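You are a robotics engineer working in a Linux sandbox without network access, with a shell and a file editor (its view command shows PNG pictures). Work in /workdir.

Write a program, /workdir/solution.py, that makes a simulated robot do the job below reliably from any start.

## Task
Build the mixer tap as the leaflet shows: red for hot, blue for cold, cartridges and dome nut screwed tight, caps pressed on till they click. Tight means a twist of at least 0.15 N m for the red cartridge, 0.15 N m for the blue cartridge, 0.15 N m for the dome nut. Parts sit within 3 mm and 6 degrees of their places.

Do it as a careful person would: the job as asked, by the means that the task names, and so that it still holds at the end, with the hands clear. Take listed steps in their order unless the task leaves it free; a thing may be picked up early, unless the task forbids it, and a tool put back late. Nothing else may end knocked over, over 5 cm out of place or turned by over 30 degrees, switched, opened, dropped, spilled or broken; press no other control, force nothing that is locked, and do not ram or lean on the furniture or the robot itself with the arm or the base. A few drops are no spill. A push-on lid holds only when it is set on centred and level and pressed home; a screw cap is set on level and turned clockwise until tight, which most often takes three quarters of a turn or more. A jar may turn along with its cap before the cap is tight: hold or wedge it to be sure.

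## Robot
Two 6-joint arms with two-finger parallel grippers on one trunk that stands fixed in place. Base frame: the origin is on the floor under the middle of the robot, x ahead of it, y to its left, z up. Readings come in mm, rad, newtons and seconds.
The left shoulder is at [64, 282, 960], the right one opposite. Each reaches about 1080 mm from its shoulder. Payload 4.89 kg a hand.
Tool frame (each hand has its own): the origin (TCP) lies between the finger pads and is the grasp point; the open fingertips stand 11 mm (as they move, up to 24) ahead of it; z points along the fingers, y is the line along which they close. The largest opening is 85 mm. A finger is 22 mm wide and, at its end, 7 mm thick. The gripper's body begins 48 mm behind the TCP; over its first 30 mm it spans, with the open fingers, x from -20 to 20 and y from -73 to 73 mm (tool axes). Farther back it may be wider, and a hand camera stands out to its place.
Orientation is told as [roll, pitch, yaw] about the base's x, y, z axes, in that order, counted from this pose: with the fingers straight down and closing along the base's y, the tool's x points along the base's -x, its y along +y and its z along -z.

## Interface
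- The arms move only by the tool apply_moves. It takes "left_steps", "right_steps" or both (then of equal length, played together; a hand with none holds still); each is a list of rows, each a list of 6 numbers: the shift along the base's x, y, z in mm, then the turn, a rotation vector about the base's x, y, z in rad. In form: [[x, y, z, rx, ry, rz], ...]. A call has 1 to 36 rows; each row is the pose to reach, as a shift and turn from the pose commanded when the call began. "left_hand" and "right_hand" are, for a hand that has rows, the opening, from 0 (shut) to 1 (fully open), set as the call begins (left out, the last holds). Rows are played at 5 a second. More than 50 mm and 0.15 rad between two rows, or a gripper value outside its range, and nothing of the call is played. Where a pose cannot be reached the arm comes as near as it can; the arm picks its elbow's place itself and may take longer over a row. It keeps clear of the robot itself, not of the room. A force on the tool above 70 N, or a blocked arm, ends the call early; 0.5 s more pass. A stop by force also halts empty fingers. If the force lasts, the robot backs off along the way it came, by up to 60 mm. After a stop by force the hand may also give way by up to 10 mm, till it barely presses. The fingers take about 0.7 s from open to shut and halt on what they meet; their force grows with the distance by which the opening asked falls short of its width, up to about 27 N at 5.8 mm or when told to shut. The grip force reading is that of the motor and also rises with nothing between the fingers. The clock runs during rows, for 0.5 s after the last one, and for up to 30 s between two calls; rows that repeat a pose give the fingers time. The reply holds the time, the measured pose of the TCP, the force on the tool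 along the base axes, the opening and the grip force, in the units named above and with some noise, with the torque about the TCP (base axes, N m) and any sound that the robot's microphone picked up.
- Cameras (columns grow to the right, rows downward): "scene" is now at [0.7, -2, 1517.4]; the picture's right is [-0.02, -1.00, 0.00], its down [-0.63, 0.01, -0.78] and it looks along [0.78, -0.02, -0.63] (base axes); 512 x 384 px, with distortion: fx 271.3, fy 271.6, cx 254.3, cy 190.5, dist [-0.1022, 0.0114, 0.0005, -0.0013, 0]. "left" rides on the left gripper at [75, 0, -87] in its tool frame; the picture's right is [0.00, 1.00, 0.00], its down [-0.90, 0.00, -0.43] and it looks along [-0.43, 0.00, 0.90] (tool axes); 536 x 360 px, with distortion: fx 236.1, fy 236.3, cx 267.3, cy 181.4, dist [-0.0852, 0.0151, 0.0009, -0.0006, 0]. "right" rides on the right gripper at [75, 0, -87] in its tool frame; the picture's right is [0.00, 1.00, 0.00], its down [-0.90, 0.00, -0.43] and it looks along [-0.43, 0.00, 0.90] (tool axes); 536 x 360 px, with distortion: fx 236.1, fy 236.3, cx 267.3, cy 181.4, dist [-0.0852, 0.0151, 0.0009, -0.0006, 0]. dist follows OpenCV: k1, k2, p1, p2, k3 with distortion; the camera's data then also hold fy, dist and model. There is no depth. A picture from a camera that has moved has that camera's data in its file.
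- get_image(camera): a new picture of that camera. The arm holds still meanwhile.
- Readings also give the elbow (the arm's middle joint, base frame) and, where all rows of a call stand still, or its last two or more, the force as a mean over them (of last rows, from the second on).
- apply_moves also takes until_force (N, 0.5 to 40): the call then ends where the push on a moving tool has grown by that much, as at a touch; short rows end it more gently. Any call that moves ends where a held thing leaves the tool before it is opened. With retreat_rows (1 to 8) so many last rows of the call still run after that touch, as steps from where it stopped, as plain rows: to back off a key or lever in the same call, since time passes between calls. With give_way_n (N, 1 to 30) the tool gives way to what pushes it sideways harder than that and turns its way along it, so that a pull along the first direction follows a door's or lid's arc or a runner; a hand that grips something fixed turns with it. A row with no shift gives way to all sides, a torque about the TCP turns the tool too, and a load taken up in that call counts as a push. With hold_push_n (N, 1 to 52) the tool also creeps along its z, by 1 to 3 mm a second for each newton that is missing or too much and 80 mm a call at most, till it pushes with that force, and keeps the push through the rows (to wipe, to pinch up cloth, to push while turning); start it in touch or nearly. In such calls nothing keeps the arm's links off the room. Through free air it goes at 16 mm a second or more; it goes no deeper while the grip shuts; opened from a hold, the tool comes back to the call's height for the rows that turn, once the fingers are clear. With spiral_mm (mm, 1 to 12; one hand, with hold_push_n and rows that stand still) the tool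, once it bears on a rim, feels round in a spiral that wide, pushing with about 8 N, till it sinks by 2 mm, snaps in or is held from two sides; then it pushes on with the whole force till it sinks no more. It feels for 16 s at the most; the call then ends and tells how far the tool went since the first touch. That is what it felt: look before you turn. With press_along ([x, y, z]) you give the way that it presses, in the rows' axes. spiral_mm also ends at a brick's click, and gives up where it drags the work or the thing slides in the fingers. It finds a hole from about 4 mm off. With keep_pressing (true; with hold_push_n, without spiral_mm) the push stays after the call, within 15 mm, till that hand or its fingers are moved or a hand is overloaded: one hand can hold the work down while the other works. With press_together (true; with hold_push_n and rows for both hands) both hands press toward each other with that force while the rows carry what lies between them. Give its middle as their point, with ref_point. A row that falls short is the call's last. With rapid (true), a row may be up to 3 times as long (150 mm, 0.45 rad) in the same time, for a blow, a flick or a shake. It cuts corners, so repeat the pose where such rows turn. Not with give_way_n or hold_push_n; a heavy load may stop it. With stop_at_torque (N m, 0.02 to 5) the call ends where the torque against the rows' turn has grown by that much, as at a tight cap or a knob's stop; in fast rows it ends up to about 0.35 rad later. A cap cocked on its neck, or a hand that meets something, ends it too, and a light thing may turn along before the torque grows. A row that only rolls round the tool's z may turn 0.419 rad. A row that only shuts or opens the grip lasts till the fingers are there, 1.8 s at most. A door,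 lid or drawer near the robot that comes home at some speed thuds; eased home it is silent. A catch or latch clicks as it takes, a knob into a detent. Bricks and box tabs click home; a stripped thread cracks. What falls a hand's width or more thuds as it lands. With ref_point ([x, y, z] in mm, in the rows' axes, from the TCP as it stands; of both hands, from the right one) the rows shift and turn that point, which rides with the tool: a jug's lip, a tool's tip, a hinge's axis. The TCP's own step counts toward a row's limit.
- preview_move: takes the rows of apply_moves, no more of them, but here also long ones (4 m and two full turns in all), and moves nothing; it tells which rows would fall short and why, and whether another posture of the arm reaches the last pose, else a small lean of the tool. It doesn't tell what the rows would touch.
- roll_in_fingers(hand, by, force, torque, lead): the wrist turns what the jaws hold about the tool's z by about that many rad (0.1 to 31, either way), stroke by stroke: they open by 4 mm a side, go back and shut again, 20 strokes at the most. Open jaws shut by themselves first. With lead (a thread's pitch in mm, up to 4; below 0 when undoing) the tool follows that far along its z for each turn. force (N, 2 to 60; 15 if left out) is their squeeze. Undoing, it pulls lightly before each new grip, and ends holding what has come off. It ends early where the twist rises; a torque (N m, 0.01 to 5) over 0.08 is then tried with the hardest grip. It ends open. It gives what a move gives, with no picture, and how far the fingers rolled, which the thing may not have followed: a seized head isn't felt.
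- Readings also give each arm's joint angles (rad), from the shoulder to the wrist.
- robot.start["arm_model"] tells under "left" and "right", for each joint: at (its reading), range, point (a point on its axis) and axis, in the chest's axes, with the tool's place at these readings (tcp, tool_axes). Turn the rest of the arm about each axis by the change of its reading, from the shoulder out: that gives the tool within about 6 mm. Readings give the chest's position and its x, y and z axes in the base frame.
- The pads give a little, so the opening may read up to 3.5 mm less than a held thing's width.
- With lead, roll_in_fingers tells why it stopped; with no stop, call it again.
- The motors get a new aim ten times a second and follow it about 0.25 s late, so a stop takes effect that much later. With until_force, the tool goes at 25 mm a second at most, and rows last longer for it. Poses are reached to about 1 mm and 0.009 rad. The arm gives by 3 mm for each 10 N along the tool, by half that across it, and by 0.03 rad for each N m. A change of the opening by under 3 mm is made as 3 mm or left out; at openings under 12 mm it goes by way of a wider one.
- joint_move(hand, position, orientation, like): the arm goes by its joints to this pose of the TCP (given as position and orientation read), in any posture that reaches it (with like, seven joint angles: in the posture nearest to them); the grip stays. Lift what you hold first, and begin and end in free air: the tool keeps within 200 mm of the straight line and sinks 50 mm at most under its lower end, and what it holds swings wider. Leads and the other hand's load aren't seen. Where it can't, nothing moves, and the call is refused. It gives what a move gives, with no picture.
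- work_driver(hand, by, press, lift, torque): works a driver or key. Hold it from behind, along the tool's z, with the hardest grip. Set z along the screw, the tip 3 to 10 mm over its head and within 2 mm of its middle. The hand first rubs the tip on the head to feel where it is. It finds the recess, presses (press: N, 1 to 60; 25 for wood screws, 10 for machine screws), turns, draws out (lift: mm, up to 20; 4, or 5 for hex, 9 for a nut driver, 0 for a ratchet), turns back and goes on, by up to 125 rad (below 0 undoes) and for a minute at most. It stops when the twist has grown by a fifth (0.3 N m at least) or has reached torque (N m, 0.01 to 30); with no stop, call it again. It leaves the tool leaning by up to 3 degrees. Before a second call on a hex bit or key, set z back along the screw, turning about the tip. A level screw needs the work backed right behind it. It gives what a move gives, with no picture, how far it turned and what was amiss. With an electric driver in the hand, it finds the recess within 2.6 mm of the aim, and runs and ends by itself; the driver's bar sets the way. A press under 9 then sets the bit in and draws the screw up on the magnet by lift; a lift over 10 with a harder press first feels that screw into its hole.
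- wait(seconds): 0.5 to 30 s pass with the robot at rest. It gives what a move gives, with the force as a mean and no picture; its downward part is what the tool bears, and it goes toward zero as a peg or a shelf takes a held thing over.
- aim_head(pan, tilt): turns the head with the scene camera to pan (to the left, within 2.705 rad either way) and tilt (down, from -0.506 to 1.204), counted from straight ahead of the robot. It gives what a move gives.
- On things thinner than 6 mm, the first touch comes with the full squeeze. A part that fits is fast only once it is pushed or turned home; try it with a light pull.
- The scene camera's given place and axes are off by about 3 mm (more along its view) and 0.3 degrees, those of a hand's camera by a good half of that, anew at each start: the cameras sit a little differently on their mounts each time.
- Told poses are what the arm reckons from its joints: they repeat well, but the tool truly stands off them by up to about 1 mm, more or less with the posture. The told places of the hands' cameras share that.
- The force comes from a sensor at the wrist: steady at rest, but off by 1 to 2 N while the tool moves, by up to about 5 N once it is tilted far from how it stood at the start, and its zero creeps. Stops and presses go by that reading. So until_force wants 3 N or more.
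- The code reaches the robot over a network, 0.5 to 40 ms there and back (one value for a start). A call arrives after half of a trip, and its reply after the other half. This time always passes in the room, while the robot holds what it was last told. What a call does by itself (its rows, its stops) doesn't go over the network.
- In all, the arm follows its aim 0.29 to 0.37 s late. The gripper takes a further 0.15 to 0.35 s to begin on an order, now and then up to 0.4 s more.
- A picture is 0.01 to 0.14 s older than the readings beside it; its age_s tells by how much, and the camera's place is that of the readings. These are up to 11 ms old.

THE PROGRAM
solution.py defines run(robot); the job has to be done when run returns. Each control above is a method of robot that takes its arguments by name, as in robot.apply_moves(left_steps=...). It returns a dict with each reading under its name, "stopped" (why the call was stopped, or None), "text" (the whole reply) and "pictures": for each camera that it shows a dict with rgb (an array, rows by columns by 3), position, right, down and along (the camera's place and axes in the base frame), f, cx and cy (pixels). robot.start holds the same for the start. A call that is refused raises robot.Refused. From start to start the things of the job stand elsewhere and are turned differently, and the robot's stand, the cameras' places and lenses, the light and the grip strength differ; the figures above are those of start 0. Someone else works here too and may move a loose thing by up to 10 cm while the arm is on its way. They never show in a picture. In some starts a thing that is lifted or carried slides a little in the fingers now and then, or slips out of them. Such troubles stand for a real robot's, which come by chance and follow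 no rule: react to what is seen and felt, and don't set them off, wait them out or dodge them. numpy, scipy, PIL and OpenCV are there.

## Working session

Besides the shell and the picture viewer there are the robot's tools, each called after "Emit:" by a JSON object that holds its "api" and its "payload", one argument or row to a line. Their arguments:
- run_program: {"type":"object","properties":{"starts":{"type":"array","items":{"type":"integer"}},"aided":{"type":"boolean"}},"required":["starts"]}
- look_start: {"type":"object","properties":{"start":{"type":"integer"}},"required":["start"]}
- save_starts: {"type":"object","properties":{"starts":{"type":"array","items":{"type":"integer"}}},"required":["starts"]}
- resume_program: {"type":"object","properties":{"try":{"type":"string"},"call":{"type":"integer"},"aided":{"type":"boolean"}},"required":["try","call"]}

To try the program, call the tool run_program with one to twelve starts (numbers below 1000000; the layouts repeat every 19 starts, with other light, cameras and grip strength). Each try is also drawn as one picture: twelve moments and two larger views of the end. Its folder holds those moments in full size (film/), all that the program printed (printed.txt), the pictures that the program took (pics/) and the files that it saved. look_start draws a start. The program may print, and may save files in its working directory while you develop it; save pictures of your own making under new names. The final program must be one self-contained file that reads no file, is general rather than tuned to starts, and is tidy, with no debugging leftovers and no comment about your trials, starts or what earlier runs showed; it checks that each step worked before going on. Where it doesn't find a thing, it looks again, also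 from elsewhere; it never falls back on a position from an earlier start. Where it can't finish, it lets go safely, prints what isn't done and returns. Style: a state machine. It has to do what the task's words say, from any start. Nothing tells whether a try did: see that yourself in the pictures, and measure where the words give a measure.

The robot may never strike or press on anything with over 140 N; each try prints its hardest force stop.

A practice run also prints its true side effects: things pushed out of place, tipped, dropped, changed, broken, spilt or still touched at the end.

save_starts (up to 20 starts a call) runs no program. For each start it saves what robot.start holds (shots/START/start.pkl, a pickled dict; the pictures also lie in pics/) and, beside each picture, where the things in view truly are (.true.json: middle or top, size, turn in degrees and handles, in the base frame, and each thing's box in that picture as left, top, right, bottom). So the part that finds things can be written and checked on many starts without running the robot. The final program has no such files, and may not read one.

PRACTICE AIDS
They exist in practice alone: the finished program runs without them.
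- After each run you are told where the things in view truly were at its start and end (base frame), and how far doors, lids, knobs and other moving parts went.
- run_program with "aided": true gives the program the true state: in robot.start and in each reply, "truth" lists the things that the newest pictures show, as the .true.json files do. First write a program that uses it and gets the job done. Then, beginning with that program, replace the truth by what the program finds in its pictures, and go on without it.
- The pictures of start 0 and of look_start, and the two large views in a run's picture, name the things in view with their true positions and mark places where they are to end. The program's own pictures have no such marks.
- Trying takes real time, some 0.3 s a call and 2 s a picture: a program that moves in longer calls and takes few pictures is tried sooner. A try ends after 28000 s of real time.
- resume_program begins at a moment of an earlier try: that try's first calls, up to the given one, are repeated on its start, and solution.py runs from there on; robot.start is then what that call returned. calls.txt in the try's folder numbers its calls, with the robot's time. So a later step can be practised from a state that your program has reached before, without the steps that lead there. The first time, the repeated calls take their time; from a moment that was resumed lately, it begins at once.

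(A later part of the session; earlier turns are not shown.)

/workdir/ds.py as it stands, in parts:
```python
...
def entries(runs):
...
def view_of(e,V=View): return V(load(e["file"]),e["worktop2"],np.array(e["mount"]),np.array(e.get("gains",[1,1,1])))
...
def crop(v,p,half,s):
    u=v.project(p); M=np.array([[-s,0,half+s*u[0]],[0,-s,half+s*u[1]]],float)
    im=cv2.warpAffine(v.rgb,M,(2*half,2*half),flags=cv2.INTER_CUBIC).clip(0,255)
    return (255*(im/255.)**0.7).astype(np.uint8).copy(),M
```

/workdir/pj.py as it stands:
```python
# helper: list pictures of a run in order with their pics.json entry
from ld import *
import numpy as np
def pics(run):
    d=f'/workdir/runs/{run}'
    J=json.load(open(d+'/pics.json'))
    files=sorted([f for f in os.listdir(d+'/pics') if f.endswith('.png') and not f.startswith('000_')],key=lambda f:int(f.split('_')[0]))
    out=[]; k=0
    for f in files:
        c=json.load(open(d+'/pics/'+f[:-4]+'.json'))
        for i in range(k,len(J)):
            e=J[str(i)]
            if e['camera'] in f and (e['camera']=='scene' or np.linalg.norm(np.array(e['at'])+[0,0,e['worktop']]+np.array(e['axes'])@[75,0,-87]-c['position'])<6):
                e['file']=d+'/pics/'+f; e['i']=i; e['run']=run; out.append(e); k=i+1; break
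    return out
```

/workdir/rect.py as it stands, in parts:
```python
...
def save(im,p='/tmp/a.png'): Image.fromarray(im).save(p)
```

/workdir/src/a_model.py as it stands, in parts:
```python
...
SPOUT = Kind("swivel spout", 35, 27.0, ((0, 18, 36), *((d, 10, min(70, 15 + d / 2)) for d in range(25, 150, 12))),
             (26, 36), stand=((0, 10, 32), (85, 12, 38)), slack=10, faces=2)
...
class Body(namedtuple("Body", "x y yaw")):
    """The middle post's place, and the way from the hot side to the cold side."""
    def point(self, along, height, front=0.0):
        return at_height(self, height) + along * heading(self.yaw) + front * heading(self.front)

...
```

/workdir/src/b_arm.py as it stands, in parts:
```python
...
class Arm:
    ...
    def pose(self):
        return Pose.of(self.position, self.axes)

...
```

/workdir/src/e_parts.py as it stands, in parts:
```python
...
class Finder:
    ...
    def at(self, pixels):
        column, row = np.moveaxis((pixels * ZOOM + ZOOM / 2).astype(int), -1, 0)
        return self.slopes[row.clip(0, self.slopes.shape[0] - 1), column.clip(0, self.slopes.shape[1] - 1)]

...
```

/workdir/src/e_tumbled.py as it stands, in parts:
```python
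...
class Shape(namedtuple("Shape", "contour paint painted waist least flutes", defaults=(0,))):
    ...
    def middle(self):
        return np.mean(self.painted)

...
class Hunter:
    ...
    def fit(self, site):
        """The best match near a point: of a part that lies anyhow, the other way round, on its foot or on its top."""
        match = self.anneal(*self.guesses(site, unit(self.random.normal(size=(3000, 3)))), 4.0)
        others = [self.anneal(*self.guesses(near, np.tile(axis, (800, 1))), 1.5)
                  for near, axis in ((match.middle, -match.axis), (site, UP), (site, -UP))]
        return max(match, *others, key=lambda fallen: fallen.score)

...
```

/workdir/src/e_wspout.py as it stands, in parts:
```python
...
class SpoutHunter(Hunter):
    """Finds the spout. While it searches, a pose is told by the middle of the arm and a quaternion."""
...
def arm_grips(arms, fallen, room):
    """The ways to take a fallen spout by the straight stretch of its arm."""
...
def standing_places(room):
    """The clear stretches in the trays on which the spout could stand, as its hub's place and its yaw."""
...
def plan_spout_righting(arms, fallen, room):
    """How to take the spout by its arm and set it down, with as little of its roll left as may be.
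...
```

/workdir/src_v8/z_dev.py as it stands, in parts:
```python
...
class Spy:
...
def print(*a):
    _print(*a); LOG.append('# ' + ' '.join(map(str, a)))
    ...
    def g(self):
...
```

```bash
cd /workdir && awk '/== approach 3/{f=1} f{print} /fingers did not get it/{if(f) exit}' runs/038_start1/log.txt | cut -c1-235 | grep -v "^== " | head -90
```

```text
144 t333.0 l 9r [-69.6, 312.4, -0.0, 0.0, -0.0, 1.1] {'left_hand': 0.49} > [693.2, 238.5, 1016.4] [0.003, -0.091, 0.56] F[0.0, 0.1, -0.5] T[-0.01, 0.0, -0.04] w42.0  
145 pic #31 blue cartridge [695.0, 240.0, 897.0] yaw 180.0 tilt 0 rel [  8.5  -0.  119.1]
146 t337.3 l 10r [0.2, 3.0, -0.0, -0.0, 0.0, -1.1]  > [693.4, 241.6, 1016.2] [0.0, -0.087, -0.51] F[0.4, 0.5, -0.6] T[-0.07, 0.04, -0.04] w42.0  
147 t340.4 l 12r [0.0, -0.1, -51.3, -0.0, -0.0, 0.0] {'until_force': 6} > [693.3, 241.7, 965.5] [0.0, -0.087, -0.508] F[-0.3, 0.4, 0.1] T[-0.06, -0.05, -0.02] w42.0  
148 pic #32 blue cartridge [695.0, 240.0, 897.0] yaw 180.0 tilt 0 rel [ 3.6 -0.7 68.4]
149 t341.7 l 2r [0.0, 0.3, -2.5, 0.0, -0.0, -0.0]  > [693.3, 241.9, 962.7] [0.0, -0.087, -0.538] F[-0.1, 0.9, -0.1] T[-0.12, -0.03, -0.02] w42.0  
   left yaw 5.74 tilt 5 foot [695.7 240.2   4. ] 0.39
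150 t346.0 l 18r [0.0, -0.1, -64.5, -0.0, -0.0, -0.0] {'until_force': 6} > [693.2, 242.0, 898.1] [0.0, -0.087, -0.538] F[0.4, 0.2, -0.6] T[-0.02, 0.04, -0.02] w42.0  
151 t347.5 l 1r [0.0, 0.0, 0.0, 0.0, 0.0, 0.0] {'left_hand': 0.0} > [693.2, 242.0, 898.3] [0.0, -0.087, -0.538] F[0.2, 0.3, -0.4] T[-0.05, -0.02, -0.02] w25.9  
152 t349.2 l 5r [0.1, -0.1, 12.0, -0.0, -0.0, -0.0] {'until_force': 8} > [693.4, 241.9, 910.6] [0.0, -0.087, -0.538] F[0.5, 0.1, 0.0] T[0.01, 0.03, -0.02] w20.6  
153 t351.3 l 7r [-0.1, 0.4, 106.3, 0.0, 0.0, 0.0]  > [693.1, 242.0, 1016.6] [0.0, -0.087, -0.538] F[0.0, 0.0, -1.7] T[0.0, -0.01, -0.02] w20.6  
154 t353.8 l 9r [88.7, -336.2, -0.0, -0.0, -0.0, 0.0]  > [781.7, -93.9, 1016.7] [0.0, -0.087, -0.529] F[-0.2, 0.7, -1.4] T[-0.1, -0.04, -0.02] w20.6  
155 pic #33 blue cartridge [783.0, -95.0, 1003.0] yaw -173.0 tilt 3 rel [-0.5 -0.3 13.8]
156 t357.4 l 14r [0.1, -0.1, -62.1, -0.0, -0.0, 0.0] {'until_force': 5} > [781.8, -94.4, 954.4] [0.0, -0.087, -0.52] F[0.6, -0.6, -1.8] T[-0.1, 0.06, -0.02] w20.6 stopped in row 14 (left hand): the force on the tool changed by as much 
   [-0.3 -0.1 12.6]
157 t363.8 l 4r [0.0, 0.0, 0.0, 0.0, 0.0, 0.0] {'hold_push_n': 10, 'spiral_mm': 4} > [781.4, -94.2, 954.2] [0.002, -0.105, -0.532] F[0.2, 0.1, 0.7] T[-0.05, -0.01, -0.02] w20.6 stopped in row 4 (left hand): it sank and bears again, or 
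# Step 4, blue cartridge: it did not go in
158 t365.5 l 5r [0.0, 0.0, 62.2, -0.0, -0.0, 0.0]  > [781.6, -94.0, 1016.5] [0.002, -0.105, -0.532] F[0.0, -0.3, -1.6] T[0.02, 0.0, -0.03] w20.3  
159 t366.6 l 2r [0.5, -0.2, -0.1, 0.0, 0.0, 0.0]  > [781.8, -94.0, 1016.1] [0.001, -0.086, -0.522] F[-0.1, 0.4, -1.1] T[-0.06, -0.02, -0.02] w20.3  
160 t367.7 l 2r [-19.9, 19.9, 0.1, -0.0, -0.0, -0.0]  > [761.7, -74.0, 1016.2] [0.001, -0.086, -0.522] F[0.1, -0.1, -1.2] T[0.02, 0.0, -0.03] w20.3  
161 pic #34 blue cartridge [763.0, -75.0, 1001.0] yaw -169.0 tilt 1 rel [-0.3 -0.2 15.3]
162 t368.9 l 2r [20.0, -19.9, 0.1, -0.0, -0.0, -0.0]  > [781.8, -94.4, 1016.6] [0.002, -0.085, -0.524] F[0.6, -0.2, -0.9] T[0.02, 0.07, 0.0] w20.3  
163 t372.4 l 14r [0.0, 0.1, -62.1, -0.0, -0.0, 0.0] {'until_force': 5} > [781.9, -94.3, 955.8] [0.002, -0.085, -0.524] F[0.0, 0.3, -0.4] T[-0.04, -0.08, -0.03] w20.3 stopped in row 14 (left hand): the force on the tool changed by as mu
   [-0.1 -0.1 14. ]
164 t377.6 l 4r [0.0, 0.0, 0.0, 0.0, 0.0, 0.0] {'hold_push_n': 10, 'spiral_mm': 4} > [781.9, -94.2, 955.7] [-0.002, -0.089, -0.536] F[-0.6, 0.6, 0.7] T[-0.01, -0.09, -0.02] w20.3 stopped in row 4 (left hand): it sank and bears again, o
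# Step 4, blue cartridge: it did not go in
165 t379.3 l 5r [0.0, 0.0, 60.7, 0.0, 0.0, 0.0]  > [782.2, -94.5, 1015.9] [-0.002, -0.088, -0.534] F[0.3, 0.4, -1.4] T[-0.07, 0.04, -0.03] w20.3  
166 t380.4 l 2r [-0.3, 0.4, 0.5, 0.0, -0.0, 0.0]  > [782.3, -94.5, 1016.4] [-0.002, -0.087, -0.525] F[0.5, 0.4, -1.5] T[-0.05, 0.05, -0.02] w20.3  
167 t381.5 l 2r [-20.2, 20.2, -0.0, 0.0, -0.0, 0.0]  > [761.4, -73.7, 1017.3] [-0.002, -0.089, -0.525] F[-0.3, -0.6, -0.4] T[0.08, -0.04, 0.0] w20.3  
168 pic #35 blue cartridge [763.0, -75.0, 1001.0] yaw -169.0 tilt 2 rel [-0.6 -0.3 16.4]
169 t382.7 l 2r [19.9, -20.1, -0.3, 0.0, 0.0, 0.0]  > [781.3, -94.2, 1016.4] [0.005, -0.083, -0.527] F[-0.3, 0.6, -1.4] T[-0.1, -0.05, -0.02] w20.3  
170 t386.2 l 14r [0.1, 0.0, -62.1, -0.0, -0.0, 0.0] {'until_force': 5} > [781.7, -94.3, 956.1] [0.005, -0.083, -0.527] F[0.5, 0.4, 0.4] T[-0.13, 0.03, -0.02] w20.3 stopped in row 14 (left hand): the force on the tool changed by as much
   [-0.  -0.1 14.3]
171 t390.8 l 4r [0.0, 0.0, 0.0, 0.0, 0.0, 0.0] {'hold_push_n': 10, 'spiral_mm': 4} > [781.4, -94.1, 956.1] [0.007, -0.1, -0.546] F[1.5, -0.9, 1.0] T[-0.07, 0.05, -0.04] w20.3 stopped in row 4 (left hand): it sank and bears again, or is
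# Step 4, blue cartridge: it did not go in
172 t392.5 l 5r [0.0, 0.0, 60.3, 0.0, 0.0, -0.0]  > [781.2, -94.3, 1016.5] [0.007, -0.101, -0.546] F[0.5, -0.5, -0.8] T[0.07, 0.07, -0.02] w20.3  
173 t393.6 l 2r [0.5, 0.3, -0.1, 0.0, 0.0, 0.0]  > [781.4, -93.4, 1016.0] [0.0, -0.087, -0.522] F[-0.5, 0.3, -0.7] T[-0.06, -0.07, -0.01] w20.3  
174 t394.7 l 2r [-19.9, 19.7, 0.2, -0.0, -0.0, -0.0]  > [761.9, -74.0, 1016.7] [0.0, -0.089, -0.522] F[0.4, 0.0, -1.0] T[0.0, 0.05, -0.03] w20.3  
175 pic #36 blue cartridge [763.0, -75.0, 1000.0] yaw -168.0 tilt 2 rel [ 0.  -0.3 16.8]
176 t395.9 l 2r [19.8, -20.1, -0.1, 0.0, 0.0, -0.0]  > [781.8, -93.5, 1015.7] [0.0, -0.087, -0.522] F[0.2, 0.3, -0.6] T[-0.04, 0.01, -0.02] w20.3  
177 t399.3 l 14r [-0.1, -0.2, -61.9, -0.0, -0.0, -0.0] {'until_force': 5} > [781.7, -94.4, 956.6] [0.002, -0.087, -0.522] F[0.2, 0.4, 0.2] T[-0.08, -0.05, -0.02] w20.3 stopped in row 14 (left hand): the force on the tool changed by as 
   [ 0.2 -0.2 14.8]
178 t404.0 l 4r [0.0, 0.0, 0.0, 0.0, 0.0, 0.0] {'hold_push_n': 10, 'spiral_mm': 4} > [781.5, -94.3, 956.6] [0.004, -0.101, -0.536] F[1.1, -0.2, 1.6] T[-0.1, -0.03, -0.02] w20.3 stopped in row 4 (left hand): it sank and bears again, or 
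# Step 4, blue cartridge: it did not go in
179 t405.4 l 4r [0.0, 0.0, 59.8, -0.0, -0.0, -0.0]  > [781.5, -94.1, 1016.3] [0.002, -0.101, -0.536] F[0.1, 0.6, -1.5] T[-0.1, 0.01, -0.02] w8.8  
180 t406.6 l 2r [0.0, -0.0, 0.1, 0.0, 0.0, 0.0]  > [781.4, -94.3, 1016.2] [0.005, -0.087, -0.525] F[-0.2, 0.2, -0.8] T[-0.05, -0.03, -0.01] w8.8  
181 t407.6 l 2r [-19.9, 20.1, 0.1, -0.0, 0.0, 0.0]  > [761.5, -74.1, 1017.0] [-0.002, -0.09, -0.525] F[1.2, 0.0, -1.0] T[0.01, 0.15, -0.01] w8.8  
182 pic #37 blue cartridge [762.0, -75.0, 988.0] yaw -166.0 tilt 1 rel [ 1.7 -0.5 29. ]
183 t408.8 l 2r [19.6, -19.9, -0.2, 0.0, 0.0, 0.0]  > [781.2, -93.9, 1016.1] [-0.002, -0.09, -0.525] F[-0.1, 0.3, -1.1] T[-0.05, -0.02, -0.02] w8.8  
184 t411.7 l 14r [-0.0, -0.0, -62.0, 0.0, 0.0, 0.0] {'until_force': 5} > [781.4, -94.5, 968.4] [-0.002, -0.092, -0.525] F[-0.3, 1.1, 0.0] T[-0.17, -0.05, -0.03] w8.8 stopped in row 12 (left hand): the force on the tool changed by as mu
# Step 4, blue cartridge: it slipped out of the fingers
185 t413.0 l 1r [0.0, 0.0, 0.0, 0.0, 0.0, 0.0] {'left_hand': 0.49} > [781.5, -93.3, 968.2] [-0.007, -0.086, -0.525] F[0.4, 0.5, -1.0] T[-0.1, 0.03, -0.02] w41.6  
186 t414.5 l 4r [0.1, 1.2, 48.0, -0.0, 0.0, -0.0]  > [780.9, -92.3, 1016.5] [-0.007, -0.086, -0.525] F[0.4, 0.0, -1.1] T[-0.01, 0.04, -0.03] w42.0  
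187 t415.6 l 2r [-37.1, -3.3, -0.1, 0.0, -0.0, -0.0]  > [744.3, -95.6, 1016.7] [0.002, -0.082, -0.525] F[0.6, 0.0, -0.3] T[-0.02, 0.07, -0.02] w42.0  
188 pic #38 blue cartridge [783.0, -96.0, 940.0] yaw -166.0 tilt 0 rel [-27.3  18.9  79.2]
189 t417.0 l 3r [45.6, -3.6, -0.2, -0.0, -0.1, 0.0] {'left_hand': 0.16} > [790.1, -99.6, 1016.1] [0.0, -0.166, -0.519] F[0.6, 0.5, 0.3] T[-0.08, 0.08, -0.02] w13.6  
190 t419.9 l 11r [-0.1, 0.1, -48.3, -0.0, -0.0, -0.0] {'until_force': 5} > [789.4, -99.6, 968.2] [0.0, -0.168, -0.52] F[0.3, 0.9, -0.2] T[-0.15, 0.04, -0.02] w13.6  
191 t422.6 l 22r [0.0, 0.0, -20.2, -0.0, -0.0, 0.0] {'until_force': 4} > [789.4, -99.4, 961.7] [0.0, -0.166, -0.52] F[0.3, 0.6, 0.8] T[-0.02, 0.01, -0.01] w14.0 stopped in row 11 (left hand): the force on the tool changed by as much as
192 t424.1 l 4r [0.0, 0.0, 54.7, -0.0, -0.0, -0.0]  > [789.6, -99.2, 1016.4] [0.0, -0.166, -0.52] F[0.2, 0.1, -0.5] T[-0.04, 0.02, -0.01] w14.0  
   gauge 3.7
# Step 4, blue cartridge: it stands 4 mm too high
193 t425.8 l 2r [-7.9, 4.7, -0.0, 0.0, 0.1, -0.0] {'left_hand': 0.49} > [782.0, -94.4, 1016.7] [0.0, -0.094, -0.527] F[0.4, 0.2, 0.1] T[-0.03, 0.06, -0.01] w41.6  
194 t430.5 l 20r [-0.2, -0.1, -75.3, 0.0, 0.0, -0.0] {'until_force': 6} > [781.4, -94.8, 940.9] [-0.005, -0.086, -0.527] F[-0.1, 0.7, 0.5] T[-0.11, -0.01, 0.0] w41.6  
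195 t432.5 l 1r [0.0, 0.0, 0.0, 0.0, 0.0, 0.0] {'left_hand': 0.0} > [781.5, -94.8, 941.0] [-0.003, -0.086, -0.527] F[0.5, 0.7, 0.7] T[-0.09, 0.02, 0.01] w28.7  
196 t433.8 l 1r [0.0, 0.0, 0.0, 0.0, 0.0, 0.0] {'left_hand': 0.49} > [781.5, -94.8, 941.1] [-0.003, -0.086, -0.527] F[0.3, 0.6, 0.5] T[-0.1, 0.03, -0.01] w41.6  
197 t435.7 l 6r [-0.3, -1.2, 0.1, 0.0, -0.0, 0.5]  > [781.4, -96.0, 940.8] [-0.002, -0.084, -0.003] F[-0.2, 0.5, -0.2] T[-0.07, -0.04, -0.01] w41.6  
198 t437.6 l 1r [0.0, 0.0, 0.0, 0.0, 0.0, 0.0] {'left_hand': 0.0} > [781.4, -95.4, 940.5] [0.0, -0.084, -0.003] F[-0.4, 3.0, -0.2] T[0.01, -0.01, -0.02] w29.0  
199 t438.9 l 1r [0.0, 0.0, 0.0, 0.0, 0.0, 0.0] {'left_hand': 0.49} > [781.3, -96.0, 941.2] [0.0, -0.084, -0.003] F[0.1, 0.6, -0.3] T[-0.09, -0.01, -0.03] w42.0  
200 t440.6 l 5r [-1.2, 0.5, 75.2, 0.0, 0.0, 0.0]  > [779.6, -95.4, 1015.8] [0.0, -0.084, -0.003] F[0.7, 0.2, -0.2] T[-0.03, 0.09, -0.01] w42.0  
# Step 4, blue cartridge: the fingers did not get it
```

```bash
cd /workdir && export OMP_NUM_THREADS=1 OPENBLAS_NUM_THREADS=1 && for s in 28 3; do awk '/DROP swivel/{f=1} f{print} /fingers met something/{if(f){n++; if(n==2) exit}}' runs/038_start$s/log.txt | cut -c1-215 | grep -E "pic|stopped|gauge|^#" ; done; cat > t_v2.py <<'EOF'
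from ds import *
import sys
tiles=[]
for r in ('038_start28','038_start3'):
    E=[e for e in entries([r]) if e['done']==11 and e['state']=='check'][:4]
    for e in E:
        v=view_of(e); b=Body(*e['body']); tiles.append(crop(v,b.point(0,70,40),170,1.6)[0][::-1,::-1])
while len(tiles)%4: tiles.append(0*tiles[0])
Image.fromarray(np.vstack([np.hstack(tiles[i:i+4]) for i in range(0,len(tiles),4)])).save('/tmp/v.png')
EOF
python t_v2.py
```

```text
#    DROP swivel spout in lower at [ 0. -0. 68.] z119
# Step 12, swivel spout: it was let slip
399 pic #76 swivel spout [671.0, 21.0, 928.0] yaw -92.0 tilt 49 rel [-24.6  31.  100.6]
401 t891.4 r 11r [0.0, -0.0, -48.3, 0.0, -0.0, -0.0] {'until_force': 5} > [743.4, 18.0, 1005.1] [-0.003, 0.002, 0.176] F[0.1, -0.5, -0.1] T[0.07, 0.02, -0.02] w26.2 stopped in row 7 (right hand): the force on the to
   gauge 34.6
# Step 12, swivel spout: it stands 35 mm too high
404 t898.2 r 10r [0.1, 0.1, -33.7, 0.0, 0.0, 0.0] {'until_force': 6} > [742.9, 18.9, 1007.2] [-0.002, 0.003, 1.597] F[-0.8, -0.1, -0.1] T[0.03, -0.01, -0.01] w45.5 stopped in row 8 (right hand): the force on the too
# Step 12, swivel spout: the fingers met something on the way down
407 pic #77 swivel spout [671.0, 19.0, 928.0] yaw -90.0 tilt 50 rel [ -1.8  31.7 109.9]
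409 t906.3 r 13r [-0.2, -0.0, -56.2, -0.0, -0.0, -0.0] {'until_force': 5} > [744.1, 18.8, 1002.0] [0.002, 0.0, 0.178] F[0.2, -0.2, -0.3] T[0.03, 0.04, -0.01] w26.2 stopped in row 9 (right hand): the force on the too
   gauge 31.5
# Step 12, swivel spout: it stands 31 mm too high
412 t913.4 r 13r [-0.1, -0.0, -44.6, -0.0, -0.0, 0.0] {'until_force': 6} > [742.6, 18.6, 1006.4] [0.005, -0.002, 1.597] F[-2.3, 0.1, 1.1] T[0.0, 0.14, -0.03] w45.5 stopped in row 10 (right hand): the force on the to
# Step 12, swivel spout: the fingers met something on the way down
#    DROP swivel spout in lower at [ 0.  0. 67.] z118
# Step 12, swivel spout: it was let slip
389 pic #76 swivel spout [719.0, 80.0, 928.0] yaw -91.0 tilt 50 rel [-13.1 -22.7 106.6]
391 pic #77 swivel spout [719.0, 80.0, 928.0] yaw -91.0 tilt 50 rel [73.3 18.1 85.3]
393 t883.9 r 11r [-0.0, -0.0, -46.9, -0.0, -0.0, 0.0] {'until_force': 5} > [798.4, 81.5, 998.8] [0.004, -0.171, 0.518] F[-1.2, -0.9, 0.6] T[0.12, -0.15, 0.0] w25.5 stopped in row 9 (right hand): the force on the too
   gauge 26.9
# Step 12, swivel spout: it stands 27 mm too high
396 t890.0 r 12r [-0.1, -0.2, -42.6, -0.0, 0.0, 0.0] {'until_force': 6} > [792.1, 70.4, 1010.5] [-0.004, -0.312, 1.597] F[-1.3, -1.0, 0.5] T[0.09, -0.09, -0.04] w44.8 stopped in row 8 (right hand): the force on the 
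# Step 12, swivel spout: the fingers met something on the way down
399 pic #78 swivel spout [719.0, 76.0, 928.0] yaw -86.0 tilt 50 rel [78.5 31.8 93.9]
401 t899.0 r 13r [-0.0, 0.0, -59.2, -0.0, 0.0, -0.0] {'until_force': 5} > [799.2, 79.1, 992.9] [0.002, -0.179, 0.178] F[-0.5, -1.1, 0.9] T[0.2, -0.05, 0.03] w25.5 stopped in row 12 (right hand): the force on the too
   gauge 21.0
# Step 12, swivel spout: it stands 21 mm too high
404 t906.4 r 17r [-0.2, -0.1, -60.5, 0.0, 0.0, 0.0] {'until_force': 6} > [791.5, 72.3, 1009.0] [-0.002, -0.241, 1.594] F[-3.3, -1.1, 1.2] T[0.1, -0.15, -0.06] w45.1 stopped in row 11 (right hand): the force on the t
# Step 12, swivel spout: the fingers met something on the way down
```

View /tmp/v.png

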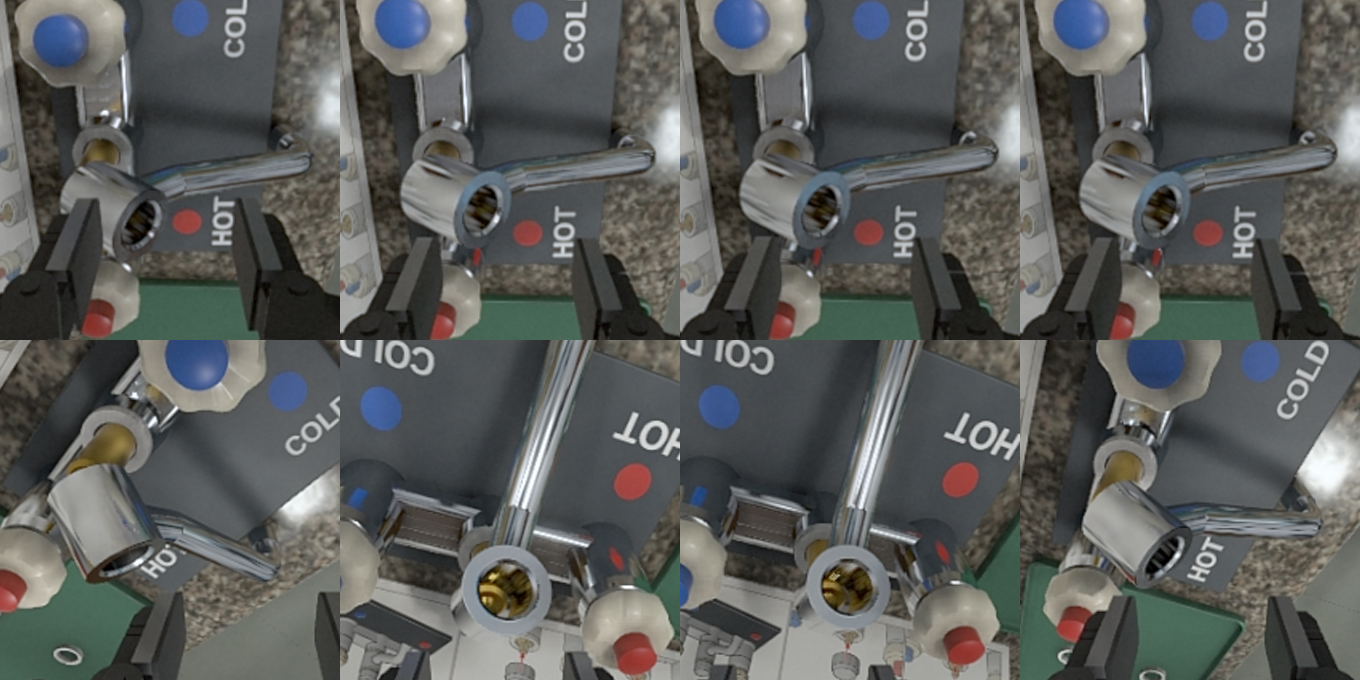

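```bash
cd /workdir && export OMP_NUM_THREADS=1 OPENBLAS_NUM_THREADS=1 && cat t_sp8.py; rm sp9.pkl; cat > t_sp11.py <<'EOF'
from t_sp9 import *
exec(src('f').split('class State')[0])
class R:
    start={s+k:v for s in ('left','right') for k,v in (('_position',[0,0,0]),('_orientation',[0,0,0]))}
arms=[Arm(R,'left'),Arm(R,'right')]
tiles=[]
for d in L:
    if d['name'] in ('38/4.0','38/4.1'):
        V=[view_of(e) for e in d['es']]; f=SpoutHunter(SPOUT,V,d['room']).fit(d['at'])
        G=list(arm_grips(arms,f,d['room'])); g=plan_spout_righting(arms,f,d['room'])
        print(d['name'],f.middle.round(),f.turn.as_euler('xyz',degrees=True).round(),len(G),sorted({(x.arm.side,round(math.degrees(x.pose.yaw)),round(math.degrees(x.pose.tilt)),round(math.degrees(x.pose.bank))) for x in G}))
        print('  places',[(h.round().tolist(),round(math.degrees(y))) for h,y in standing_places(d['room'])])
        if g.arm: print('  plan',g.arm.side,g.pose.at.round(),np.degrees(g.pose[1:]).round(),g.placing.at.round(),np.degrees(g.placing[1:]).round())
        print('  cols',np.round([c for c in d['room'].columns if c[1]<-220]).tolist())
        tiles+=[(255*(v.rgb.clip(0,255)/255)**0.75).astype(np.uint8) for v in V[::2]]
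Image.fromarray(np.vstack([np.hstack(tiles[i:i+3]) for i in range(0,len(tiles),3)])).save('/tmp/v.png')
EOF
python t_sp11.py
```

```text
from t_sp7 import *
rng=np.random.default_rng(int(args[0])); from collections import Counter; C=Counter()
for n in range(60):
    s=int(rng.integers(19)); job,sp=ready(s); room=job.room()
    while True:
        roll=rng.choice([0,90,-90])+rng.normal()*6; pitch=13.5 if abs(roll)<40 else 3+rng.normal()*2
        f=rng.random()**2; m=sp.foot*(1-f)+job.body.point(0,0,60)*f+rng.normal(size=3)*25
        t=Rotation.from_euler('xyz',[roll,pitch,90+90*f+rng.normal()*25],degrees=True)
        c=m+t.apply(ARM_COURSE); hub=m+np.array([17*heading(a) for a in range(6)])
        m[2]=room.ground(hub).max()+SHAPES[SPOUT].underside(t.apply([UP]))[0]; c=m+t.apply(ARM_COURSE)
        if room.gap(c-8*UP)>7 and room.gap((m-15*UP)[None])>20 and (c[:,2]-7>room.ground(c)).all() and room.holds(m[None],20)[0] and room.holds(c[15:16],0)[0]: break
    f=Fallen(1,m,t.apply(UP),t); seq=[]; msgs=[]
    for _ in range(4):
        msg,f2=tell(job,f); seq.append(msg.split()[1] if 'NONE' not in msg else 'NONE'); msgs.append(msg)
        if f2 is None: break
        f=f2
    C[' '.join(seq)]+=1
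    if seq[-1]!='tap': print(s,m.round(),t.as_euler('xyz',degrees=True).round(),msgs)
print(C)
38/4.0 [ 815. -241.   19.] [ 97.  -3. 166.] 2 [('left', 319, 15, 0), ('right', 319, 15, 0)]
  places [([665.0, -484.0, 4.0], 88), ([671.0, -304.0, 4.0], 268), ([666.0, -444.0, 4.0], 88), ([670.0, -344.0, 4.0], 268), ([685.0, -484.0, 4.0], 88), ([690.0, -344.0, 4.0], 268), ([740.0, 51.0, 4.0], 90), ([740.0, 231.0, 4.0], 270), ([740.0, 91.0, 4.0], 90), ([740.0, 191.0, 4.0], 270)]
  plan left [ 729. -187.   38.] [319.  15.   0.] [ 676. -341.   41.] [-122.   -1.   58.]
  cols [[728.0, -386.0, 14.0, 15.0], [730.0, -316.0, 14.0, 15.0], [786.0, -483.0, 10.0, 36.0], [789.0, -398.0, 12.0, 42.0], [728.0, -386.0, 18.0, 17.0], [724.0, -454.0, 17.0, 26.0]]
38/4.1 [ 689. -448.   21.] [89.  4. 99.] 0 []
  places [([665.0, -484.0, 4.0], 88), ([671.0, -304.0, 4.0], 268), ([666.0, -444.0, 4.0], 88), ([670.0, -344.0, 4.0], 268), ([685.0, -484.0, 4.0], 88), ([690.0, -344.0, 4.0], 268), ([740.0, 51.0, 4.0], 90), ([740.0, 231.0, 4.0], 270), ([740.0, 91.0, 4.0], 90), ([740.0, 191.0, 4.0], 270)]
  cols [[728.0, -386.0, 14.0, 15.0], [730.0, -316.0, 14.0, 15.0], [786.0, -483.0, 10.0, 36.0], [789.0, -398.0, 12.0, 42.0], [728.0, -386.0, 18.0, 17.0], [724.0, -454.0, 17.0, 26.0]]
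```

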